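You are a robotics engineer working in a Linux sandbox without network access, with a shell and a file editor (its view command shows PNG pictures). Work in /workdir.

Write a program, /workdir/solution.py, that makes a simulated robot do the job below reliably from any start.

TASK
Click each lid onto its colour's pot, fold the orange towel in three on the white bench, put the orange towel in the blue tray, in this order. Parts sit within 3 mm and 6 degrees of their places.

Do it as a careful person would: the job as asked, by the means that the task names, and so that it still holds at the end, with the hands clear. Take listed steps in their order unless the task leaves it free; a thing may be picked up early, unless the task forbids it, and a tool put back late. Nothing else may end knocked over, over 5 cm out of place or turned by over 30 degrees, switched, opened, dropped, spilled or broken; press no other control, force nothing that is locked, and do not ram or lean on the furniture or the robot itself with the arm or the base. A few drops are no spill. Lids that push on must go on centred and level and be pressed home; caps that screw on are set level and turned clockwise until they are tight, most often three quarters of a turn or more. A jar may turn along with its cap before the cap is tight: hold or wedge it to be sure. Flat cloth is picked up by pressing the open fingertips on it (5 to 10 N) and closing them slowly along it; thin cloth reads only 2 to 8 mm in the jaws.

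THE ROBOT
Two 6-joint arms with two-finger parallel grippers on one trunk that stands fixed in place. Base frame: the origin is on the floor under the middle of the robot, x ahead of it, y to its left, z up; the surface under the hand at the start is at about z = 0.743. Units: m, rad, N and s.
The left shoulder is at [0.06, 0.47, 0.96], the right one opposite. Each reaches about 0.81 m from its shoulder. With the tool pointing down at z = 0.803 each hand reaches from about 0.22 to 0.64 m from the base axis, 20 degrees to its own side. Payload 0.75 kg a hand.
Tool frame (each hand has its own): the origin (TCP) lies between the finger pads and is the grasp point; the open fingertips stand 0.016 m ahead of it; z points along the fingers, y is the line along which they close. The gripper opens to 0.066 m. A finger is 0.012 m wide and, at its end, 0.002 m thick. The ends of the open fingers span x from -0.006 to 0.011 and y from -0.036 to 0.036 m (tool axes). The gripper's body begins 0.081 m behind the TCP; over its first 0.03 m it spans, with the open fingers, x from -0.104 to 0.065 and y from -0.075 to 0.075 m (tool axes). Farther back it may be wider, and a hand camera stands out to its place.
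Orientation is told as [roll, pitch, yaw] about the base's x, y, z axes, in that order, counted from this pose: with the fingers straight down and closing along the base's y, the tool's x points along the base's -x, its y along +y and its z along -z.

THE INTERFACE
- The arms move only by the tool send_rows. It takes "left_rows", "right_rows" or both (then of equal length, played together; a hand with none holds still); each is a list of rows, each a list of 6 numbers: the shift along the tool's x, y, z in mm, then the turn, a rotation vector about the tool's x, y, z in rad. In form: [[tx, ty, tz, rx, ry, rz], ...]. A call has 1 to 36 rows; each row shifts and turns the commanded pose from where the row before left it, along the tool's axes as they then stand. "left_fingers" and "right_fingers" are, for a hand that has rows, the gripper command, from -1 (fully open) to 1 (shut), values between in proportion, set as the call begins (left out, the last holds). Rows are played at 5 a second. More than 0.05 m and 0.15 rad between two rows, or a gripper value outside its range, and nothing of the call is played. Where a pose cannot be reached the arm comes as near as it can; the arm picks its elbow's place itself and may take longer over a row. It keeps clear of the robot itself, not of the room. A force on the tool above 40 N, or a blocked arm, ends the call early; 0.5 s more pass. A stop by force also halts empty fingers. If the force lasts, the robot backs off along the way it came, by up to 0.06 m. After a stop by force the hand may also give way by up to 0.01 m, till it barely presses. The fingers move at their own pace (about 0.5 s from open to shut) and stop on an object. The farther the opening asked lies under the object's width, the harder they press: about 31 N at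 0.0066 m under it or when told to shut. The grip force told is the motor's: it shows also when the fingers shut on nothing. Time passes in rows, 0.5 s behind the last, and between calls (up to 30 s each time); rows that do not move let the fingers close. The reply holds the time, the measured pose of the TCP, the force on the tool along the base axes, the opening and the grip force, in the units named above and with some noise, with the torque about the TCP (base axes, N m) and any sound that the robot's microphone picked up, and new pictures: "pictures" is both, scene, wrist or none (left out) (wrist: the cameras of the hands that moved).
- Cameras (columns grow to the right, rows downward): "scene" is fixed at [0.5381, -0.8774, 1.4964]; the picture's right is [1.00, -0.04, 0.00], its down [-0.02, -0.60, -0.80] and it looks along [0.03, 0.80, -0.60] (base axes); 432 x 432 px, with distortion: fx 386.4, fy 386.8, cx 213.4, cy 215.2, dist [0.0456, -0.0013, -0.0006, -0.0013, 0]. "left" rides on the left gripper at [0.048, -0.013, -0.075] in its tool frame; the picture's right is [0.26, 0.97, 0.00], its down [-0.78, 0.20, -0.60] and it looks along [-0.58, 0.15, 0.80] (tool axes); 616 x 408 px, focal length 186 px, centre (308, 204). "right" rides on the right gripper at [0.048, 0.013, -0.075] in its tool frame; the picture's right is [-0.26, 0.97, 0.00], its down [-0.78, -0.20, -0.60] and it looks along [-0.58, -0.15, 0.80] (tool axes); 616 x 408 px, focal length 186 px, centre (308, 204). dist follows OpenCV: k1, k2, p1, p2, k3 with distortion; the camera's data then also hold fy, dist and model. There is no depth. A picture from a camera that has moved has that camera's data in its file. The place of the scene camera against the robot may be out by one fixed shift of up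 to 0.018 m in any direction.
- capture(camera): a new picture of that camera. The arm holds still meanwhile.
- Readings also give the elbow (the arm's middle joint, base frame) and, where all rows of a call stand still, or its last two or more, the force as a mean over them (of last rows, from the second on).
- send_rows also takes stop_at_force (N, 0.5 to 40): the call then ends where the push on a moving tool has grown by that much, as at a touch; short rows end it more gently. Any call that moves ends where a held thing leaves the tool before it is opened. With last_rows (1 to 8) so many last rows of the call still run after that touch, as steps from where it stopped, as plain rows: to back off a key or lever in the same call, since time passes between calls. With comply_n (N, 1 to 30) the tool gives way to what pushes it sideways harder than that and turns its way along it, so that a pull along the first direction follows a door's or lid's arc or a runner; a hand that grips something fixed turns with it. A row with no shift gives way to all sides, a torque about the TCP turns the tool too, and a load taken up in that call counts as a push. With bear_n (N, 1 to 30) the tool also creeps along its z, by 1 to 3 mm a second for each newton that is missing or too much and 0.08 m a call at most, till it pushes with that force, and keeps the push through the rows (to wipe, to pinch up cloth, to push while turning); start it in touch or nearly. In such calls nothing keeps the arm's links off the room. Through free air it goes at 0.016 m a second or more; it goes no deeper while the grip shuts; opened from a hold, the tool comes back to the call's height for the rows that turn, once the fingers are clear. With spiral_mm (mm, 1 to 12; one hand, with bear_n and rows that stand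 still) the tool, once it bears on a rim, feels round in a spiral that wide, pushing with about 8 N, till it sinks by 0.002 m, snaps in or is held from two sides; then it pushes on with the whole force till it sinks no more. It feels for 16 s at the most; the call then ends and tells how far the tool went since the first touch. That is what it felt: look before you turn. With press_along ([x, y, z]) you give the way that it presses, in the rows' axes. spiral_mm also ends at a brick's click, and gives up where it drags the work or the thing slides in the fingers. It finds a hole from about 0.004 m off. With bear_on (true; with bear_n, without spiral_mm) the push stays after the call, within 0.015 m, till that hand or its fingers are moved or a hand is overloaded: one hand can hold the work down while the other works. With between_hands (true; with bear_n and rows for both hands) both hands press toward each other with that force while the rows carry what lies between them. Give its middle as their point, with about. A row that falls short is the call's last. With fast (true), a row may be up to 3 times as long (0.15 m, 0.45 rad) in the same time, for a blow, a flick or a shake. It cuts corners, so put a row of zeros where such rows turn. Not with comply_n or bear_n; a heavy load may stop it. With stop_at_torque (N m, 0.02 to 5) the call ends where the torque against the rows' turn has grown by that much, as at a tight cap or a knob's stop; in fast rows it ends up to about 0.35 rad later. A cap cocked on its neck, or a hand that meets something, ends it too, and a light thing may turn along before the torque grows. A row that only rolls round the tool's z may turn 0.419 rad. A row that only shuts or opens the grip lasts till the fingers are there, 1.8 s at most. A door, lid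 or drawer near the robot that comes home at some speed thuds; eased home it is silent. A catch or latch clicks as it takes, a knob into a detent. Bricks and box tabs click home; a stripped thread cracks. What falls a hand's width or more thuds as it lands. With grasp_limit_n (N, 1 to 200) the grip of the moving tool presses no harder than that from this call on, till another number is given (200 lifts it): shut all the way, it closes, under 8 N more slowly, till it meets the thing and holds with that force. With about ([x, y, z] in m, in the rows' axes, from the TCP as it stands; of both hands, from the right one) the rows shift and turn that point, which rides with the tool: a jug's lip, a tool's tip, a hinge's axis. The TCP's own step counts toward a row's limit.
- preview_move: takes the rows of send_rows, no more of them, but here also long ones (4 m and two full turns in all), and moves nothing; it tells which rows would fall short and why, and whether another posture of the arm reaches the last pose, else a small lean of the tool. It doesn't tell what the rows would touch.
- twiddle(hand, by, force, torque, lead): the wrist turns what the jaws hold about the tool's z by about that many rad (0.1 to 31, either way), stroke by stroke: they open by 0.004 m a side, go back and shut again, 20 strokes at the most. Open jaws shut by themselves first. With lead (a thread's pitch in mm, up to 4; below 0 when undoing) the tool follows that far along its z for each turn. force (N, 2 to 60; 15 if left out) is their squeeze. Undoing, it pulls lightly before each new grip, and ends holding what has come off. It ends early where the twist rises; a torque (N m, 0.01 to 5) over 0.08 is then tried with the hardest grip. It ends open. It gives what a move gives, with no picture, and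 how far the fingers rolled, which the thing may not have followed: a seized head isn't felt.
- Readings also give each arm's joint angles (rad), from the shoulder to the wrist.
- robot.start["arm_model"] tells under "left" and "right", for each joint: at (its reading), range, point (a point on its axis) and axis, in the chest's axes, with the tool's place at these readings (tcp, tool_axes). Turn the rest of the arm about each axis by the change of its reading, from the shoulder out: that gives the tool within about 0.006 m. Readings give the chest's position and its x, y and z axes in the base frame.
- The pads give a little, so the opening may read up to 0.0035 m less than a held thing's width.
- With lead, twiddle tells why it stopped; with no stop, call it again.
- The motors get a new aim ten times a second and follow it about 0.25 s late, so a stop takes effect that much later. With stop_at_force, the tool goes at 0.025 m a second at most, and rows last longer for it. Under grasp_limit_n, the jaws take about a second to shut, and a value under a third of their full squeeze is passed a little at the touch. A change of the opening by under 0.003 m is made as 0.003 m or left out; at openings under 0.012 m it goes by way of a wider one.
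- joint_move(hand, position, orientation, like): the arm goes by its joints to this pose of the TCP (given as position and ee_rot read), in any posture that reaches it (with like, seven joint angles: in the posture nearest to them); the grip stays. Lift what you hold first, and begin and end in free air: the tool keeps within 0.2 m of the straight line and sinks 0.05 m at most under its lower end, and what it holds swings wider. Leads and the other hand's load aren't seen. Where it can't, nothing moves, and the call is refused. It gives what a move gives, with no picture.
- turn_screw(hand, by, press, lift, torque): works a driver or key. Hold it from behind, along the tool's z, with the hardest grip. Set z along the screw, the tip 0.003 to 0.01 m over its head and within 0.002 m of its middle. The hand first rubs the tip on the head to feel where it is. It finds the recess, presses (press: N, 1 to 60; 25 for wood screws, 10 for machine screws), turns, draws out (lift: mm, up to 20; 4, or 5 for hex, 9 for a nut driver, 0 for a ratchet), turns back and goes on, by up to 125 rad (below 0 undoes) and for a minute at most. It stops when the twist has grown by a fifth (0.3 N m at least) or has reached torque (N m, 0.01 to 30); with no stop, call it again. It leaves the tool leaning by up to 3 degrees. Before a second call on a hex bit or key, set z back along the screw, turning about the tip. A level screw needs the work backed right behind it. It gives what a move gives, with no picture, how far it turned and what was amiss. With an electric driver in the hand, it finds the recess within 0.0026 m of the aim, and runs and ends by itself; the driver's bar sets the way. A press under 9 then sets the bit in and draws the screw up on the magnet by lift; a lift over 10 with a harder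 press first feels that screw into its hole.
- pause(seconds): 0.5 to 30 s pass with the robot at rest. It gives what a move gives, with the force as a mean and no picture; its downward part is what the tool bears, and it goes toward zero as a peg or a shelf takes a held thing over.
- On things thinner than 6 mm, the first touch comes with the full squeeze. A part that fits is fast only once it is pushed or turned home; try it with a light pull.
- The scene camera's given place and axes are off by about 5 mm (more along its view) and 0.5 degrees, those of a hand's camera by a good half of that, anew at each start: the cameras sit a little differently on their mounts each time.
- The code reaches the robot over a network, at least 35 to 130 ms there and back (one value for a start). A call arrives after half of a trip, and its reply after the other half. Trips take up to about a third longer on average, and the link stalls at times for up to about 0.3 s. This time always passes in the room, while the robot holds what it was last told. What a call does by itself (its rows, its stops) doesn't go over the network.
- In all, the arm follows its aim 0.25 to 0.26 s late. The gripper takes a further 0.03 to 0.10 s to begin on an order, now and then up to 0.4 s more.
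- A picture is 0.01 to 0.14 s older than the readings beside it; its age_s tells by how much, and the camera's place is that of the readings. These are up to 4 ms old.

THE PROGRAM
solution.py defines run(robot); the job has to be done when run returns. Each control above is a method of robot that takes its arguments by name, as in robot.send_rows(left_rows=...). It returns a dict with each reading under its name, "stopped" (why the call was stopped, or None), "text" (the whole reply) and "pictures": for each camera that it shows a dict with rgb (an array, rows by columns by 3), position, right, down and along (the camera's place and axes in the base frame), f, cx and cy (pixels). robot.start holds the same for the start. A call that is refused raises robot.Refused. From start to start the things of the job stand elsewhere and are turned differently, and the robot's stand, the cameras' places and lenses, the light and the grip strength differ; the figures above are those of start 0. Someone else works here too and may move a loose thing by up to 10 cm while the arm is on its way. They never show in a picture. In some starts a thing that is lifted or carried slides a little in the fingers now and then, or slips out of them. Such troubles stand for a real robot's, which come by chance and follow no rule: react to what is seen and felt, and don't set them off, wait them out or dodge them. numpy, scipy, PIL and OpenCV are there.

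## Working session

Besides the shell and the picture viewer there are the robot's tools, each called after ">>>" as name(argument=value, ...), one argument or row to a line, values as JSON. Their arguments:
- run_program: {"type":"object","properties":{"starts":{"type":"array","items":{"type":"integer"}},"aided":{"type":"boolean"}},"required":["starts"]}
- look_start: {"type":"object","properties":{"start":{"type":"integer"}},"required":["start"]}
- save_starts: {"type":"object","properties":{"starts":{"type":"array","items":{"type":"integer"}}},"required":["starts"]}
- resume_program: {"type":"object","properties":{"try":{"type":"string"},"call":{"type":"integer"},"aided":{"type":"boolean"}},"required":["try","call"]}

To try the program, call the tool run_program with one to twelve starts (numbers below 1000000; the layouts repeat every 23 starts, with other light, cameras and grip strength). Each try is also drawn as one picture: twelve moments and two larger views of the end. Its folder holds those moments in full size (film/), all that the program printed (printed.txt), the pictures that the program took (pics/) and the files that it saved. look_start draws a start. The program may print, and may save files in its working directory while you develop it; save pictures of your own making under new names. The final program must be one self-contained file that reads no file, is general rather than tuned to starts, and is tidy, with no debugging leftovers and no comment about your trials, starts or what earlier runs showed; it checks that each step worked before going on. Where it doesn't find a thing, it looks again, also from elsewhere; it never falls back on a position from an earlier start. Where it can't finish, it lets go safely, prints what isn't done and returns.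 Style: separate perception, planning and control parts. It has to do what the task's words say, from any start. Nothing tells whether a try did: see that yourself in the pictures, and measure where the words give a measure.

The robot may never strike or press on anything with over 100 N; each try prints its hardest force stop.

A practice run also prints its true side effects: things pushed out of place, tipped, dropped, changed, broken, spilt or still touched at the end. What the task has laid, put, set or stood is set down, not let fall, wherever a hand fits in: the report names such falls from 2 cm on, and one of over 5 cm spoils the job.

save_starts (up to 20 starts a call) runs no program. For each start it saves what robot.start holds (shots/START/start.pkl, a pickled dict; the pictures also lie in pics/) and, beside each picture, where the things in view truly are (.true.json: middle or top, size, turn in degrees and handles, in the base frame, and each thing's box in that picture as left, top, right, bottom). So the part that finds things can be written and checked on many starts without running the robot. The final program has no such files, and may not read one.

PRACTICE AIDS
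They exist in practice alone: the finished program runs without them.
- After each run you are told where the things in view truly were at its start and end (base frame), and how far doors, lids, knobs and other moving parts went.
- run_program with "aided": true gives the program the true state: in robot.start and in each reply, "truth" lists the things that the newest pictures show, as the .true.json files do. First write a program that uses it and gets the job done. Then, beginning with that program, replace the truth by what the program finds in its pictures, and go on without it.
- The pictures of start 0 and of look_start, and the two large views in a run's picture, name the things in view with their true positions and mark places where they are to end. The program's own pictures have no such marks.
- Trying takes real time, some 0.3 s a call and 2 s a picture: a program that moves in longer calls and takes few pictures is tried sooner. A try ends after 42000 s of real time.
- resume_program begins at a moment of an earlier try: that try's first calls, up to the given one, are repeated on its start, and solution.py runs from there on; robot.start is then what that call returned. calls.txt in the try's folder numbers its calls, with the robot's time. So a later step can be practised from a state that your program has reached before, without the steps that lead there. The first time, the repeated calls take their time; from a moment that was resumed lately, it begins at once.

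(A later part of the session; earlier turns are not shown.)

```bash
cd /workdir && cat src/75_hands.py dev/trace.py dev/towel_trace.py dev/exp10.py dev/lib.py dev/tw.py dev/tab.py
```

```text
# ======================================================================================
# Control: the towel
# ======================================================================================

class ClothHands:
    """Pinches cloth off the bench, carries it and lets go of it, with one hand or with both."""

    PRESS, SPEED = 8.0, 0.14

    def __init__(self, rig):
        self.rig = rig

    def pinch(self, move):
        rig, tools = self.rig, {arm: poses[0] for arm, poses in move.paths.items()}
        rig.park(*rig.arms)
        if not rig.travel({arm: tool.raised(0.025) for arm, tool in tools.items()}, opening=move.width):
            return False
        if self.touch_down(tools):
            rig.grip(tools, 0.0)
        for arm in tools:
            arm.push = np.zeros(3)
        rig.move({arm: [tool.raised(0.025)] for arm, tool in tools.items()})
        if all(arm.holds_cloth for arm in tools):
            return True
        self.let_go({arm: [tool.raised(0.025), tool.raised(0.08)] for arm, tool in tools.items()})
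        return False

    def touch_down(self, tools):
        """Lets the hands sink under a light push till they rest on something."""
        for arm in tools:
            arm.push = -UP * self.PRESS
        heights = {arm: 0.017 for arm in tools}
        for _ in range(6):
            if not self.rig.move({arm: [tool.raised(heights[arm] - 0.0006)] for arm, tool in tools.items()}, free=False):
                return False
            before, heights = heights, {arm: max(arm.pose.position[2] - tool.position[2], -0.01) for arm, tool in tools.items()}
            if all(before[arm] - heights[arm] < 0.0015 and before[arm] < 0.017 for arm in tools):
                break
        return True

    def carry(self, move):
        """Sets the cloth down at the end of its way even if a hand loses it; False if one does."""
        ways = {arm: poses[1:-2] for arm, poses in move.paths.items()}
        if not self.rig.move(ways, speed=self.SPEED, free=False):
            self.rig.move({arm: poses[-2:] for arm, poses in ways.items()}, speed=self.SPEED, free=False)
        kept = all(arm.holds_cloth for arm in ways)
        self.let_go({arm: poses[-2:] for arm, poses in move.paths.items()})
        return kept

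    def let_go(self, ways):
        self.rig.grip(ways, RELEASE_WIDTH, rest=0)
        self.rig.move({arm: poses[:1] for arm, poses in ways.items()}, speed=0.08, free=False)
        self.rig.move({arm: poses[1:] for arm, poses in ways.items()}, speed=0.08, opening=FULL_OPENING)


class TowelJob:
    """Shakes the towel out, folds it like a letter and lays it in the tray; it looks after every move."""

    MOVES, FEASIBLE = 30, 2.5

    def __init__(self, lookout):
        self.lookout, self.rig, self.survey = lookout, lookout.rig, lookout.survey
        self.hands, self.arms = ClothHands(self.rig), (self.rig.right, self.rig.left)
        self.shoulders = np.array([arm.kinematics.shoulder[:2] for arm in self.arms])
        self.folds, self.slack = 0, 0.018
        self.released, self.span_to_beat, self.shifts, self.misses = None, 0.0, 0, 0

    def run(self):
        for _ in range(self.MOVES):
            towel = self.find()
            sheet = self.folds and towel.folded_sheet(self.folds, self.survey.pose("bench").axes[:2, 0], self.slack)
            if not sheet:
                self.slack += 0.003 * bool(self.folds)
                self.folds = 0
                self.spread(towel)
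            elif self.folds == 1:
                self.fold(towel, sheet)
            elif towel.lies_in(self.survey.pose("tray")):
                return
            else:
                self.stow(sheet)
        raise Unfinished("the towel is not in the tray" if self.folds == 2 else "the towel is neither folded nor in the tray")

    def find(self):
        """The whole towel, seen from near by."""
        self.rig.park(*self.arms)
        overview = self.lookout.look()
        self.lookout.sight_tray(overview)
        for picture in itertools.chain([overview], *map(self.lookout.pictures, self.arms)):
            towel = see_towel(picture, self.survey.pose("bench"))
            for margin in (0.03, 0.05, 0.08):
                if towel and not (towel.whole and margin > 0.03):
                    arm = self.nearer_arm(towel.centre)
                    self.rig.park(self.rig.other(arm))
                    towel = see_towel(self.lookout.look_at(arm, towel.surround(margin)), self.survey.pose("bench"))
            if towel:
                return towel
        raise Unfinished("the orange towel was not found")

    def nearer_arm(self, place):
        return min(self.arms, key=lambda arm: distance(arm.kinematics.shoulder[:2], place))

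    def plan(self, pulls):
        """One pull goes to either arm; of two, the one that ends farther right goes to the right arm."""
        if len(pulls) == 1:
            return cheapest(plan_pulls(self.survey, {arm: pulls[0]}) for arm in self.arms)
        return plan_pulls(self.survey, dict(zip(self.arms, sorted(pulls, key=lambda pull: pull.way[-1][1]))))

    def site(self, length, width):
        return plan_site(self.survey, self.shoulders, length, width)

    def perform(self, move):
        """False if the pinch missed."""
        self.misses = 0 if self.hands.pinch(move) else self.misses + 1
        if not self.misses:
            self.hands.carry(move)
        return not self.misses

    def spread(self, towel):
        """One move toward a flat towel. Drawn out by one corner it shows the opposite one, drawn out by those two
        it shows its hems, and drawn out by a hem it lies flat."""
        hems = [hold for hold in towel.hems(0.5 if self.released is None else 0.68) if hold.span > self.span_to_beat]
        tips = towel.tips(towel.centre if self.released is None else self.released)[self.misses // 4:]
        for holds in (hems, towel.diagonals(), tips) if self.misses < 3 else (tips,):
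            hold, move, folds = self.plan_lay(holds)
            if move:
                if self.perform(move):
                    self.folds, self.shifts = folds, 0
                    self.released = np.mean([arm.tip[:2] for arm in move.paths], axis=0)
                    self.span_to_beat = min(hold.span + 0.015, TOWEL_WIDTH - 2 * CORNER_INSET - 0.025) if holds is hems else 0.0
                return
            if holds and self.shifts < 2:
                return self.shift(towel, holds[0].points)
        self.shift(towel, towel.centre[None])

    def plan_lay(self, holds):
        """The first hold that can be laid out, the move and the number of folds that it makes."""
        bench = self.survey.pose("bench")
        choices = [(hold, (0,), sag, 1) for hold in holds if hold.clean and hold.inward[0] @ bench.axes[:2, 0] > 0 for sag in SAGS[:2]]
        for hold in holds:
            choices += [(hold, CONE_QUARTERS, SAGS[0], 0)] * (len(hold.points) == 1)
            choices += [(hold, (0,), sag, 0) for sag in SAGS if sag[0] < 0.7 * hold.drop]
        for hold, quarters, sag, folds in choices:
            if quarters == (0,):
                site = self.site(TOWEL_LENGTH * 2 / 3, max(hold.span + 2 * CORNER_INSET, TOWEL_WIDTH))
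                run_up = BENCH_HALF[0] + bench.local(at_height(site.centre, 0))[0] - site.length / 2 + OVERHANG
            else:
                site, run_up = self.site(0.15, hold.drop + 0.02), 0.04
            cost, move = cheapest(self.plan(laying_pulls(hold, site.turned(quarter), run_up, sense, sag, folds))
                                  for quarter in quarters for sense in (1, -1)[:len(hold.points)])
            if cost < self.FEASIBLE:
                return hold, move, folds
        return None, None, 0

    def shift(self, towel, wanted):
        """Slides the towel, or lifts it out of the tray, so that the wanted points of it come within easy reach."""
        shift = plan_shift(self.survey, self.shoulders, towel, wanted)
        height = 0.3 if towel.touches(self.survey.pose("tray")) else 0.02
        best = towel.centre + 0.04 * unit(shift)
        points = [towel.inmost(best + offset[:2]) for offset in [np.zeros(2), *circle(0.08, 6)[0]]]
        plans = [self.plan([shifting_pull(point, point + shift + 0.015 * unit(shift), height)]) for point in points]
        self.perform(cheapest((cost + 5 * distance(point, best), move) for point, (cost, move) in zip(points, plans))[1])
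        self.shifts += 1

    def fold(self, towel, sheet):
        cost, move = self.plan(folding_pulls(towel, sheet))
        if cost > self.FEASIBLE or self.misses > 2:
            self.folds = 0
        elif self.perform(move):
            self.folds = 2

    def stow(self, sheet):
        self.lookout.sight_tray(self.lookout.look_into_tray())
        tray = self.survey.pose("tray")
        self.perform(cheapest(self.plan([stowing_pull(sheet, end, tray, sense)]) for end in (-1, 1) for sense in (-1, 1))[1])


# ---- development only ----
import pickle
np.set_printoptions(suppress=True,precision=4,linewidth=200)
class Tap:
    "records calls; TAP.say writes to log.txt"
    def __init__(s,robot):
        s.r=robot; s.start=robot.start; s.Refused=robot.Refused; s.last=robot.start; s.n=0; s.f=open('log.txt','w'); s.data=[]; s.t=0; s.pk=open('data.pkl','wb')
        globals()['TAP']=s
    def __getattr__(s,k):
        def call(**kw):
            r=getattr(s.r,k)(**kw); s.n+=1; s.last=r; s.t=r.get('time',s.t)
            if r['stopped']: s.say('STOPPED',r['stopped'])
            for l in r['text'].split('\n'):
                if not l.startswith(('left_','right_','time','chest','left joints','right joints','taken','stopped','stops so far')): s.say('TEXT',l[:200])
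            return r
        return call
    def say(s,*a): print('#%d %.0fs'%(s.n,s.t),*a,file=s.f,flush=True)
    def keep(s,**kw): pickle.dump(dict(kw,n=s.n),s.pk); s.pk.flush()
    def T(s,n):
        o={}
        for t in s.last.get('truth',[]):
            if t['name']==n:o.update(t)
        return o
def picdata(P): return dict(rgb=P.rgb.astype(np.uint8),position=P.position,right=P.axes[:,0],down=P.axes[:,1],along=P.axes[:,2],f=P.focal[0],fy=P.focal[1],cx=P.centre[0]+.5,cy=P.centre[1]+.5,dist=P.dist,white=P.white,hidden=np.packbits(P.hidden>0))
_hp=Rig.hand_picture;_sp=Rig.scene_picture
def hp(s,arm):
    P=_hp(s,arm); TAP.keep(kind='pic',cam=arm.name,pic=picdata(P),joints=arm.joints,pose=tuple(arm.pose),opening=arm.opening,truth=TAP.last.get('truth')); return P
def sp(s):
    P=_sp(s); TAP.keep(kind='pic',cam='scene',pic=picdata(P),truth=TAP.last.get('truth')); return P
Rig.hand_picture=hp;Rig.scene_picture=sp
def brief(x):
    if isinstance(x,Fit): return 'Fit%s %s %s'%(x.position.round(4),np.degrees(turn_vector(x.axes)).round(1),x.support)
    if isinstance(x,Pose): return 'Pose%s'%x.position.round(3)
    if isinstance(x,Arm): return x.name
    if isinstance(x,Picture): return 'pic:'+str(x.camera)
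    if isinstance(x,np.ndarray): return str(x.round(3).tolist()) if x.size<13 else 'arr%s'%(x.shape,)
    if isinstance(x,(float,np.floating)): return '%.3f'%x
    if isinstance(x,(list,tuple)): return '('+', '.join(map(brief,x[:8]))+')'
    if isinstance(x,dict): return '{'+', '.join(brief(k)+':'+brief(v) for k,v in x.items())+'}'
    if hasattr(x,'__dataclass_fields__'): return type(x).__name__+brief(list(vars(x).values()))
    return str(x)[:40]
def spy(owner,*names,pre=True):
    for n in names:
        f=globals()[n] if owner is None else getattr(owner,n)
        def g(*a,_f=f,_n=n,**k):
            if pre: TAP.say('>',_n,*[brief(x) for x in a[(owner is not None):]])
            r=_f(*a,**k)
            if r is not None or not pre: TAP.say('<',_n,brief(r))
            return r
        if owner is None: globals()[n]=g
        else: setattr(owner,n,g)
import os
START=int(os.getcwd().split('start')[-1].split('_')[0]) if 'start' in os.getcwd() else 0
def _plain(v):
    if isinstance(v,Picture): return ('Picture',{k:x for k,x in vars(v).items() if k!='mounting'})
    return ('Pose',v.position,v.axes) if isinstance(v,Pose) else v
def _rich(v):
    if isinstance(v,tuple) and v[0]=='Pose': return Pose(*v[1:])
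    if isinstance(v,tuple) and v[0]=='Picture':
        p=Picture.__new__(Picture);vars(p).update(v[1]);return p
    return v
def checkpoint(rig,tag):
    st=dict(survey=vars(rig.survey),white=rig.scene_white,arms=[{k:_plain(v) for k,v in vars(a).items() if k!='kinematics'} for a in rig.arms],start={k:v for k,v in TAP.start.items() if k!='pictures'})
    pickle.dump(st,open('state%d.pkl'%TAP.n,'wb'));TAP.say('CHECKPOINT',tag)
def restore(robot,path):
    st=pickle.load(open(path,'rb'));robot.start=st['start'];robot.n=int(path.split('state')[-1][:-4]);rig=Rig(robot);vars(rig.survey).update(st['survey']);rig.scene_white=st['white']
    for a,d in zip(rig.arms,st['arms']): vars(a).update({k:_rich(v) for k,v in d.items()})
    return rig
OP={'op':'start','par':{}}
_find=TowelJob.find
def find(s):
    t=_find(s);T=TAP.T('orange towel');z=s.survey.bench_z;u=s.survey.pose('bench').axes[:2,0];sh=t.sheet(u)
    if s.folds==2 and sh.length>sh.width: sh=t.sheet(across(u))
    C=np.array(T['own_corners']) if T else np.zeros((0,3))
    loc=np.c_[(C[:,:2]-sh.centre)@np.c_[sh.along,across(sh.along)],C[:,2]-z]
    TAP.say('SEE',OP['op'],OP['par'],'folds',s.folds,'%dx%d r%d'%(sh.length*1000,sh.width*1000,t.raggedness(sh)*1000),'whole',t.whole,T.get('lies_open'),'top',T and round((T['top_z']-z)*1000),str((loc*1000).round().astype(int).tolist()).replace(' ',''))
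    TAP.keep(kind='towel',cam='',op=OP['op'],par=dict(OP['par']),folds=s.folds,colour=(np.clip(t.view.colour*200,0,255)).astype(np.uint8),low=t.view.low,cell=t.view.cell,outline=t.outline,centre=t.centre,sheet=vars(sh),rag=t.raggedness(sh),C=C,loc=loc,T=T,z=z,u=u,site=OP.get('site'),tray=s.survey['tray'].copy())
    OP.update(op='none',par={});TAP.pause(seconds=.5);checkpoint(s.rig,'folds%d'%s.folds);return t
TowelJob.find=find
_pinch=ClothHands.pinch
def pinch(s,m):
    TAP.keep(kind='pinch',cam='',tools=[tuple(p[0]) for p in m.paths.values()],width=m.width)
    ok=_pinch(s,m);OP['par']['held']=[round(a.opening*1000,1) for a in m.paths] if ok else 0
    OP['par']['tilt']=[round(np.degrees(np.arccos(min(1,-p[0].axes[2,2])))) for p in m.paths.values()];TAP.say('PINCH',ok,[(a.name[0],a.opening,round(np.degrees(np.arccos(min(1,-p[0].axes[2,2]))))) for a,p in m.paths.items()]);return ok
ClothHands.pinch=pinch
_lg=ClothHands.let_go
def let_go(s,w):
    OP['par'].setdefault('op',[a.opening*1000 for a in w]);OP['par']['z']=[round((a.tip[2]-s.rig.survey.bench_z)*1000) for a in w];TAP.say('LETGO',[(a.name[0],a.opening,round((a.tip[2]-s.rig.survey.bench_z)*1000),a.force.round().tolist()) for a in w]);return _lg(s,w)
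ClothHands.let_go=let_go
spy(ClothHands,'carry',pre=False);spy(LidJob,'draw_block_near','push_block_back','put_back');spy(Rig,'recover')
RNG=np.random.default_rng(START);VARY={}
for _n in('spread','shift','fold','stow'):
    def _g(s,*a,_f=getattr(TowelJob,_n),_n=_n):
        OP['op']=_n
        for k,v in VARY.get(_n,{}).items():
            globals()[k]=OP['par'][k]=float(RNG.choice(v))
            if k=='PRESS': ClothHands.PRESS=PRESS
            if k=='CONE': globals()['CONE_QUARTERS']=(1,3) if CONE else (0,)
        return _f(s,*a)
    setattr(TowelJob,_n,_g)
_pl=TowelJob.plan_lay
def plan_lay(s,holds):
    r=_pl(s,holds)
    if holds:
        h=holds[0];k='cone' if len(h.points)==1 else 'diag' if h.span>.3 else 'LAY' if r[2] else 'hem';TAP.say('PLAN',k,len(holds),bool(r[1]),h.points.round(3).tolist(),round(h.span,3))
        if r[1]: OP['op']=k;OP['site']=vars(s.site(TOWEL_LENGTH*2/3,TOWEL_WIDTH))
    return r
TowelJob.plan_lay=plan_lay
_td=ClothHands.touch_down
def touch_down(s,tools):
    n=TAP.n;r=_td(s,tools);OP['par']['touch']=[(round((a.tip[2]-s.rig.survey.bench_z)*1000),round(a.force[2]),round(float(np.degrees(a.pose.axes[2,1])),1)) for a in tools];TAP.say('TOUCH',TAP.n-n,OP['par']['touch']);return r
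ClothHands.touch_down=touch_down
VARY.update(spread=dict(PINCH_WIDTH=[.054,.062],PINCH_INSET=[.005,.01],RELEASE_WIDTH=[.025,.04],RELEASE_HEIGHT=[.012,.02],SWEEP=[.02,.04],CONE=[0,1]),
  fold=dict(PINCH_WIDTH=[.052,.06],PINCH_INSET=[.007],RELEASE_WIDTH=[.022,.035,.06],FOLD_HEIGHT=[.013,.028],SWEEP=[.03,.055],FOLD_RISE=[0,.035]),
  stow=dict(STOW_INSET=[.008,.02],RELEASE_WIDTH=[.04,.066],RELEASE_HEIGHT=[.012],SWEEP=[.001,.04]))
class Again(Exception): pass
def run(robot):
    robot=Tap(robot); rig=Rig(robot); lo=Lookout(rig); lo.begin(); lo.find_tray()
    try: LidJob(lo).run()
    except Unfinished as e: print(e)
    count=[0];f=TowelJob.find;st=TowelJob.stow
    def find(s):
        t=f(s);count[0]+=1
        if count[0]>40: raise Unfinished('budget')
        return t
    def stow(s,*a):
        if RNG.random()<.5: raise Again()
        return st(s,*a)
    TowelJob.find=find;TowelJob.stow=stow
    while count[0]<38:
        J=TowelJob(lo)
        if count[0]: J.released=np.array([.6,0])
        try: J.run();print('done',count[0],end=' ');TAP.say('DONE')
        except Again: print('folded',count[0],end=' ')
        except Unfinished as e: print(e)
    rig.park(*rig.arms)
import glob,pickle,json,sys
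sys.path.insert(0,'/workdir/dev')
from mont import mont
for f in sorted(glob.glob('/workdir/src/*.py')): exec(compile(open(f).read(),f,'exec'))
np.set_printoptions(suppress=True,precision=3,linewidth=170)
def shot(s):
    d=pickle.load(open(f'/workdir/shots/{s}/start.pkl','rb'));T={}
    for cam in ['scene','left','right']:
        for t in json.load(open(f'/workdir/shots/{s}/pics/000_{cam}.true.json'))['things']: T.setdefault(t['name'],{}).update(t)
    return d,T
def bgr(c,g=200): return np.ascontiguousarray(np.clip(c[...,::-1]*g,0,255).astype(np.uint8))
def load(d):
    o=[];f=open(d+'/data.pkl','rb')
    while 1:
        try:o.append(pickle.load(f))
        except EOFError:return o
def pic(e):
    P=Picture(e['pic'],e['pic']['white']);P.hidden=np.unpackbits(e['pic']['hidden']).reshape(P.hidden.shape).astype(np.float32);return P
def truth(e):
    T={}
    for t in e['truth'] or []: T.setdefault(t['name'],{}).update(t)
    return T
def draw(P,shape,f,im=None,col=(0,255,0),k=1):
    im=cv2.resize(bgr(P.colour),None,fx=k,fy=k,interpolation=cv2.INTER_CUBIC) if im is None else im
    for c in shape(f.local(P.position)):
        for p in (P.project(f.place(c.points))+.5)*k-.5:
            if abs(p).max()<5000: cv2.circle(im,tuple((p*16).round().astype(int).tolist()),14,col,-1,cv2.LINE_AA,4)
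    return im
def crop(im,c,r):
    c=np.round(c).astype(int); im=cv2.copyMakeBorder(im,2000,2000,2000,2000,cv2.BORDER_CONSTANT); c=np.clip(c,-1000,2500)+2000
    return im[c[1]-r:c[1]+r,c[0]-r:c[0]+r].copy()
def towel_image(t,size=300,tr=None,label='',half=None):
    V=t.view;half=half or np.abs(t.outline-t.centre).max()+.02;k=size/(2*half)
    g=np.stack(np.meshgrid(*[np.arange(size)]*2),-1)/k+t.centre-half;im=bgr(V.at(V.colour,g))
    px=lambda p:tuple(((np.asarray(p)[:2]-t.centre+half)*k).round().astype(int).tolist())
    for p in t.outline: cv2.circle(im,px(p),0,(0,0,0),-1)
    for p in tr or []: cv2.circle(im,px(p),2,(255,0,0),-1)
    cv2.putText(im,label,(2,11),0,.38,(0,0,0));return im,px
def sheet_of(ims,cols):
    ims=ims+[ims[0]*0]*(-len(ims)%cols);cv2.imwrite('/workdir/view/a.jpg',np.vstack([np.hstack(ims[i:i+cols]) for i in range(0,len(ims),cols)]))
import os
SHOTS=sorted(int(s) for s in os.listdir('/workdir/shots'))
def true_tray(T):
    t=T['blue tray'];c=t.get('centre') or t['top'];return Pose(at_height(c,t['foot_top_z'][0] if 'foot_top_z' in t else t['top'][2]-.004),turn_z(wrap(np.radians(t['yaw']+90),np.pi)))
def true_bench(T):
    t=true_tray(T);return Pose(t.place([.12,.37,0]),t.axes)
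"tw.py run cell cols [starts]: top views of every towel look"
from lib import *
run,size,cols=sys.argv[1],int(sys.argv[2]),int(sys.argv[3]);ims=[];sel=[a for a in sys.argv[4:] if a.isdigit()];ops=[a for a in sys.argv[4:] if not a.isdigit()]
for d in sorted(glob.glob('../runs/%s_start*'%run),key=lambda d:int(d.split('start')[1].split('_')[0])):
    s=d.split('start')[1].split('_')[0]
    if sel and s not in sel: continue
    for e in load(d):
        if e['kind']=='towel':
            half=.2 if not ops else .17;k=size/2/half;c=e['centre'];g=(np.stack(np.meshgrid(*[np.arange(size)]*2),-1)/k+c-half-e['low'])/e['cell']
            im=np.ascontiguousarray(sample(e['colour'],g)[...,::-1]);px=lambda p:tuple(((np.asarray(p)[:2]-c+half)*k).round().astype(int).tolist())
            for p in e['C']: cv2.circle(im,px(p),1,(255,0,0),-1)
            cv2.rectangle(im,(0,0),(size,11),(0,0,0),-1);sh=e['sheet']
            cv2.putText(im,'%s#%d %s %dx%d r%d'%(s,e['n'],e['op'][:2],sh['length']*1000,sh['width']*1000,e['rag']*1000),(1,9),0,.33,(0,255,255) if e['op']=='start' else (255,255,255))
            if not ops or e['op'] in ops: ims.append(im)
        if e['kind']=='pinch' and not ops:
            for t in e['tools']: cv2.line(im,*[px(Pose(*t).place(FINGERTIP+[0,y*e['width']/2,0])) for y in(-1,1)],(0,150,0))
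sheet_of(ims,cols)
"tab.py run ops: parameters and outcome of towel moves"
from lib import *
rows=[]
for d in sorted(sum([glob.glob('../runs/%s_start*'%r) for r in sys.argv[1].split(',')],[])):
    for e in load(d):
        if e['kind']=='towel' and e['op'] in sys.argv[2:]:
            p=e['par'];sh=e['sheet']
            rows.append((e['op'],p.get('RELEASE_WIDTH',0),'%s#%d %s '%(d.split('start')[1],e['n'],e['op'][:2])+' '.join('%s%d'%(''.join(w[0] for w in k.split('_')).lower(),v*(1000 if abs(v)<1 else 1)) for k,v in p.items() if k.isupper())+' h%s t%s o%s z%s'%(p.get('held'),p.get('tilt'),np.round(p.get('op',[]),1).tolist(),p.get('z'))+' > %dx%d r%d top%d'%(sh['length']*1000,sh['width']*1000,e['rag']*1000,(e['T']['top_z']-e['z'])*1000 if e['T'] else 0)))
for r in sorted(rows): print(r[2].replace(', ',','))
```

```bash
cd /workdir/dev && python tw.py 020 150 13 59 15 && cp ../view/a.jpg ../view/b.jpg && python tw.py 020 150 13 25 32 && ls ../runs | grep ^020
```

```text
020_start15
020_start21
020_start25
020_start28
020_start32
020_start35
020_start45
020_start46
020_start53
020_start59
020_start64
020_start68
```

View /workdir/view/b.jpg

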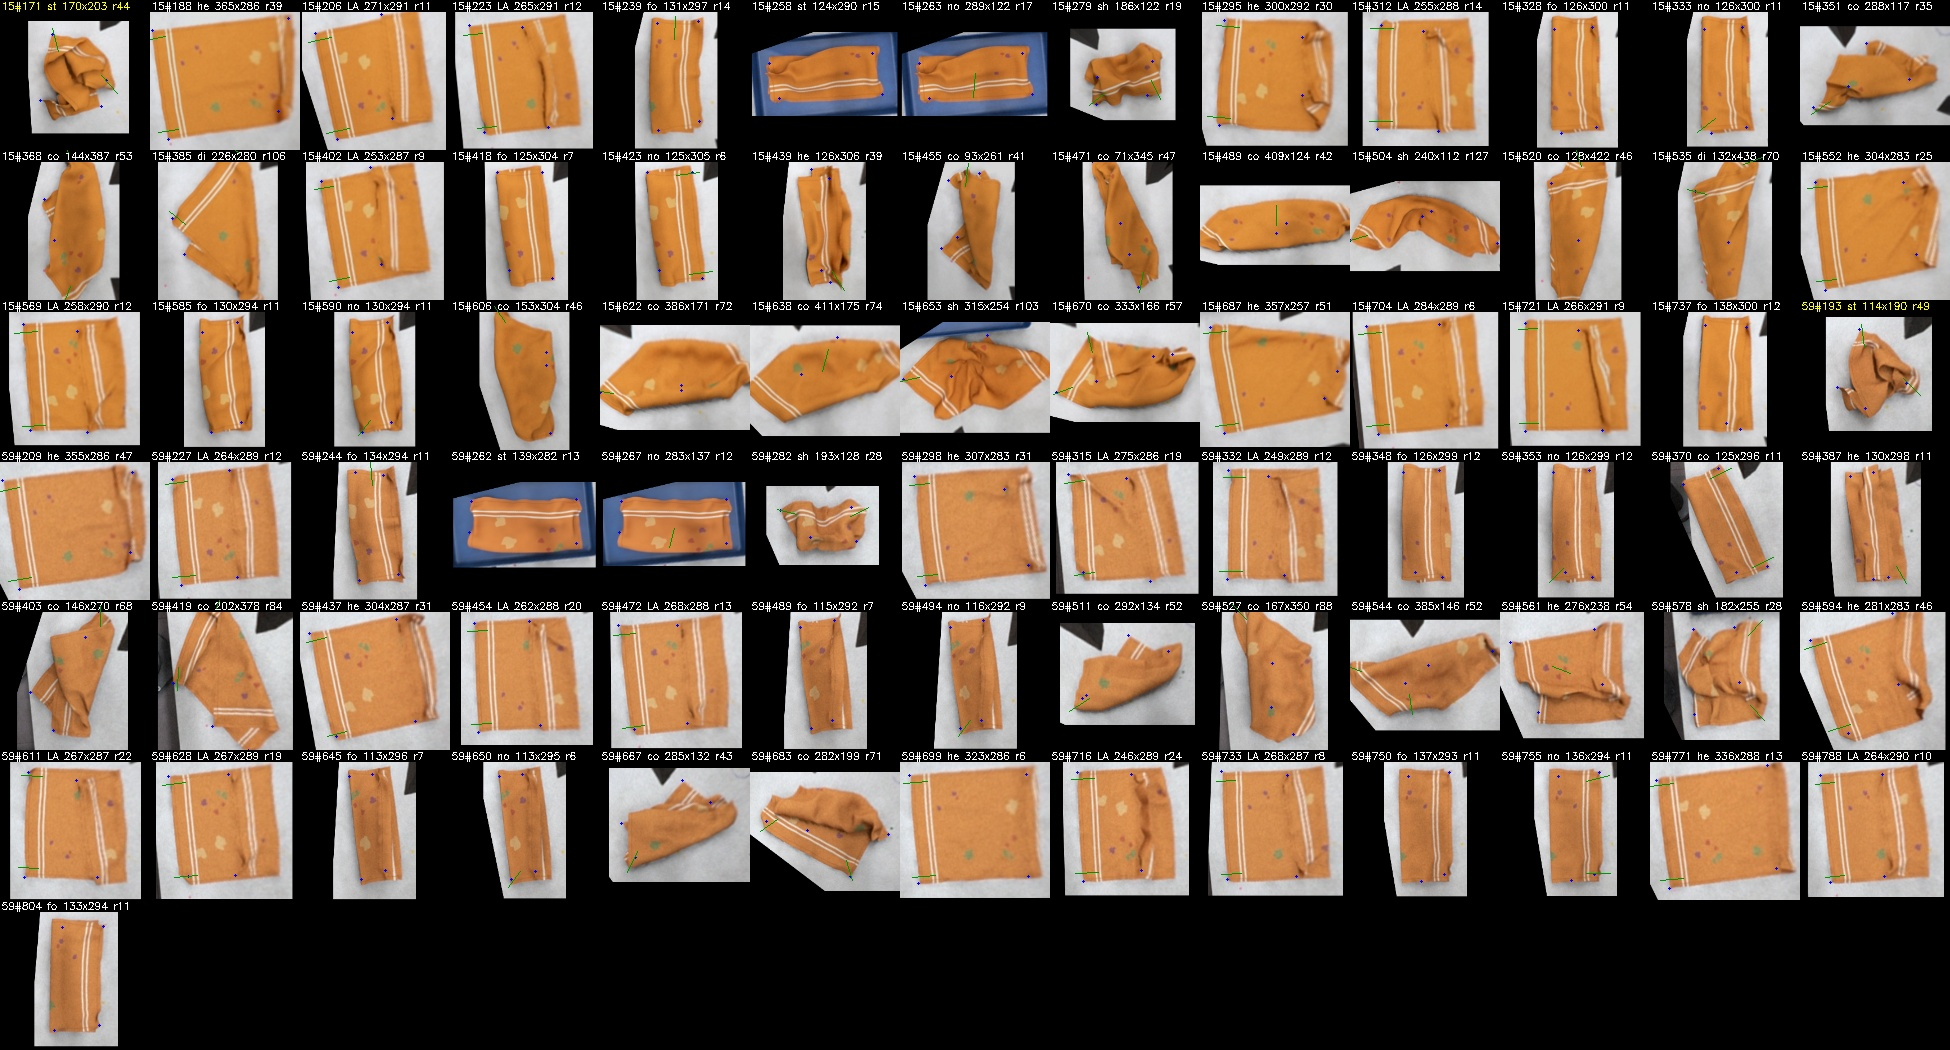

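View /workdir/view/a.jpg

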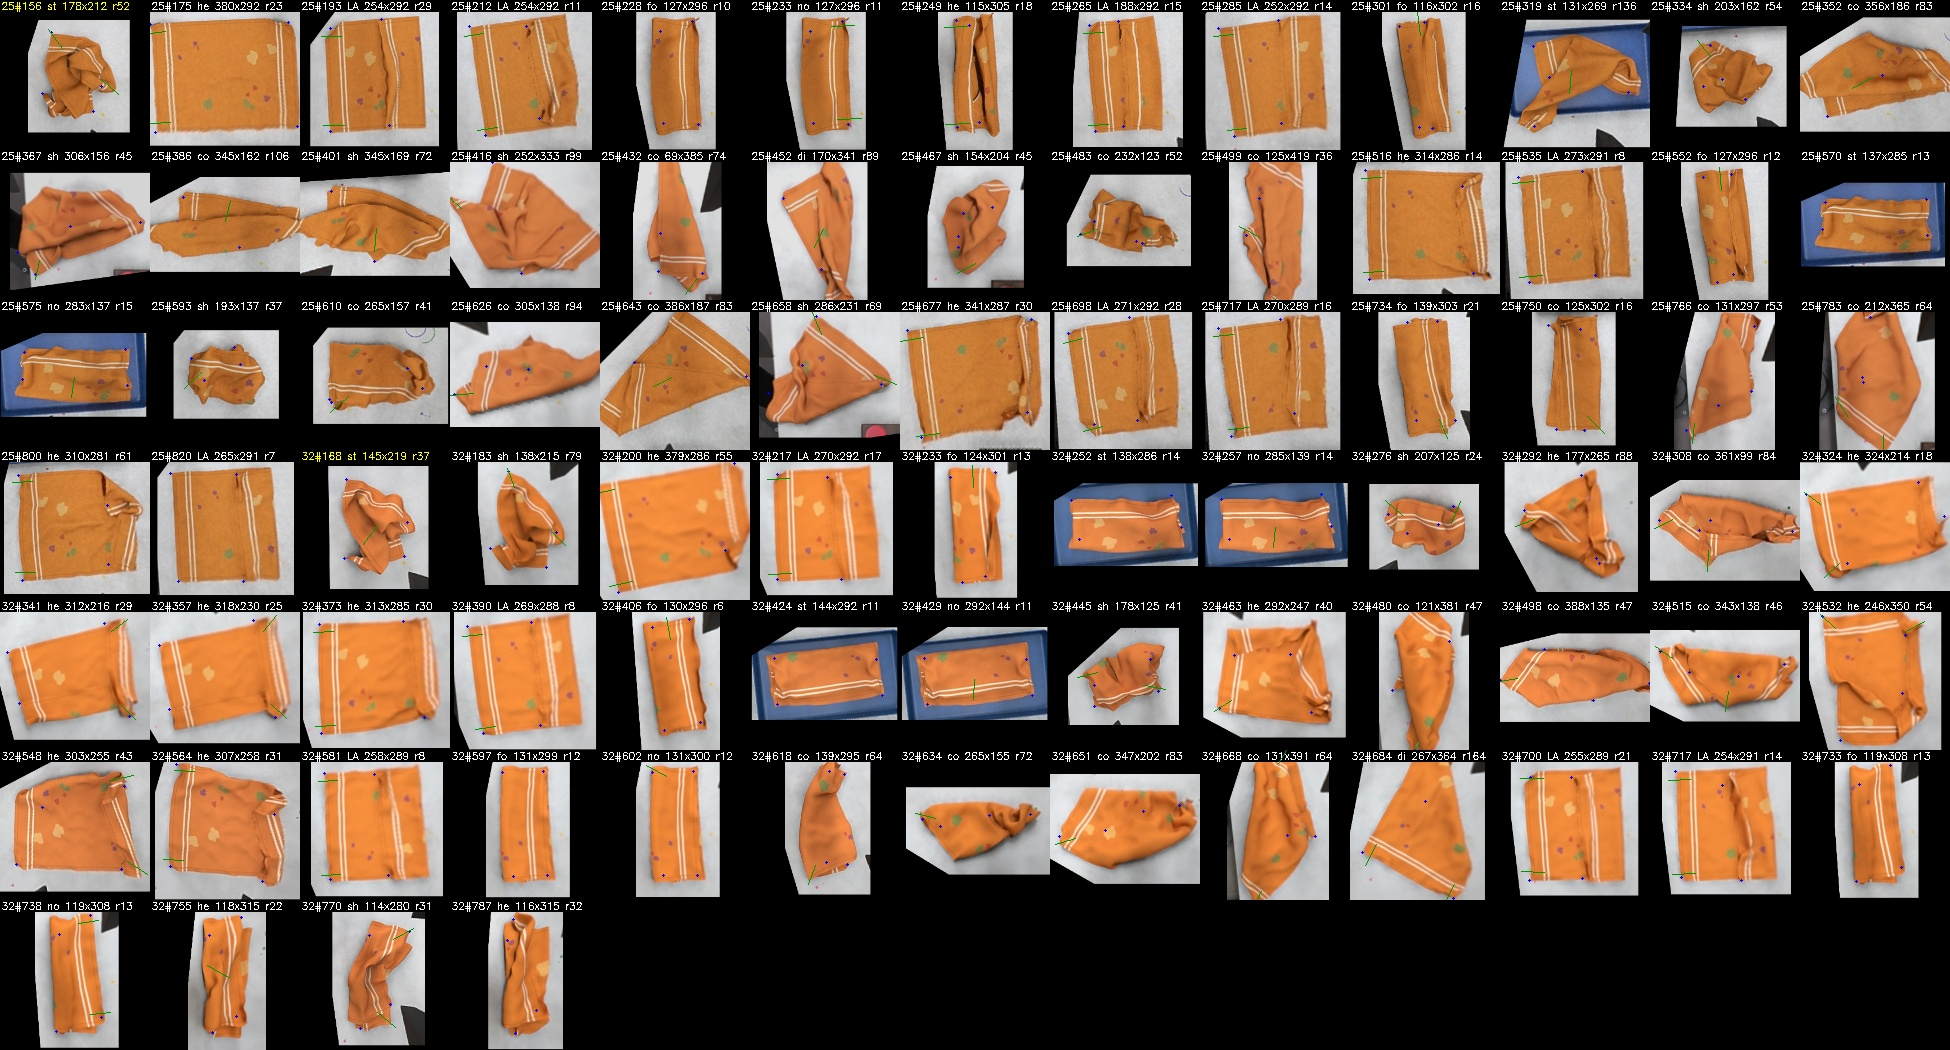

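```bash
cd /workdir/dev && python tw.py 020 150 13 21 28 && cp ../view/a.jpg ../view/b.jpg && python tw.py 020 150 13 53 64 && cp ../view/a.jpg ../view/c.jpg && python tw.py 020 150 13 45 68
```

```text
(no output)
```

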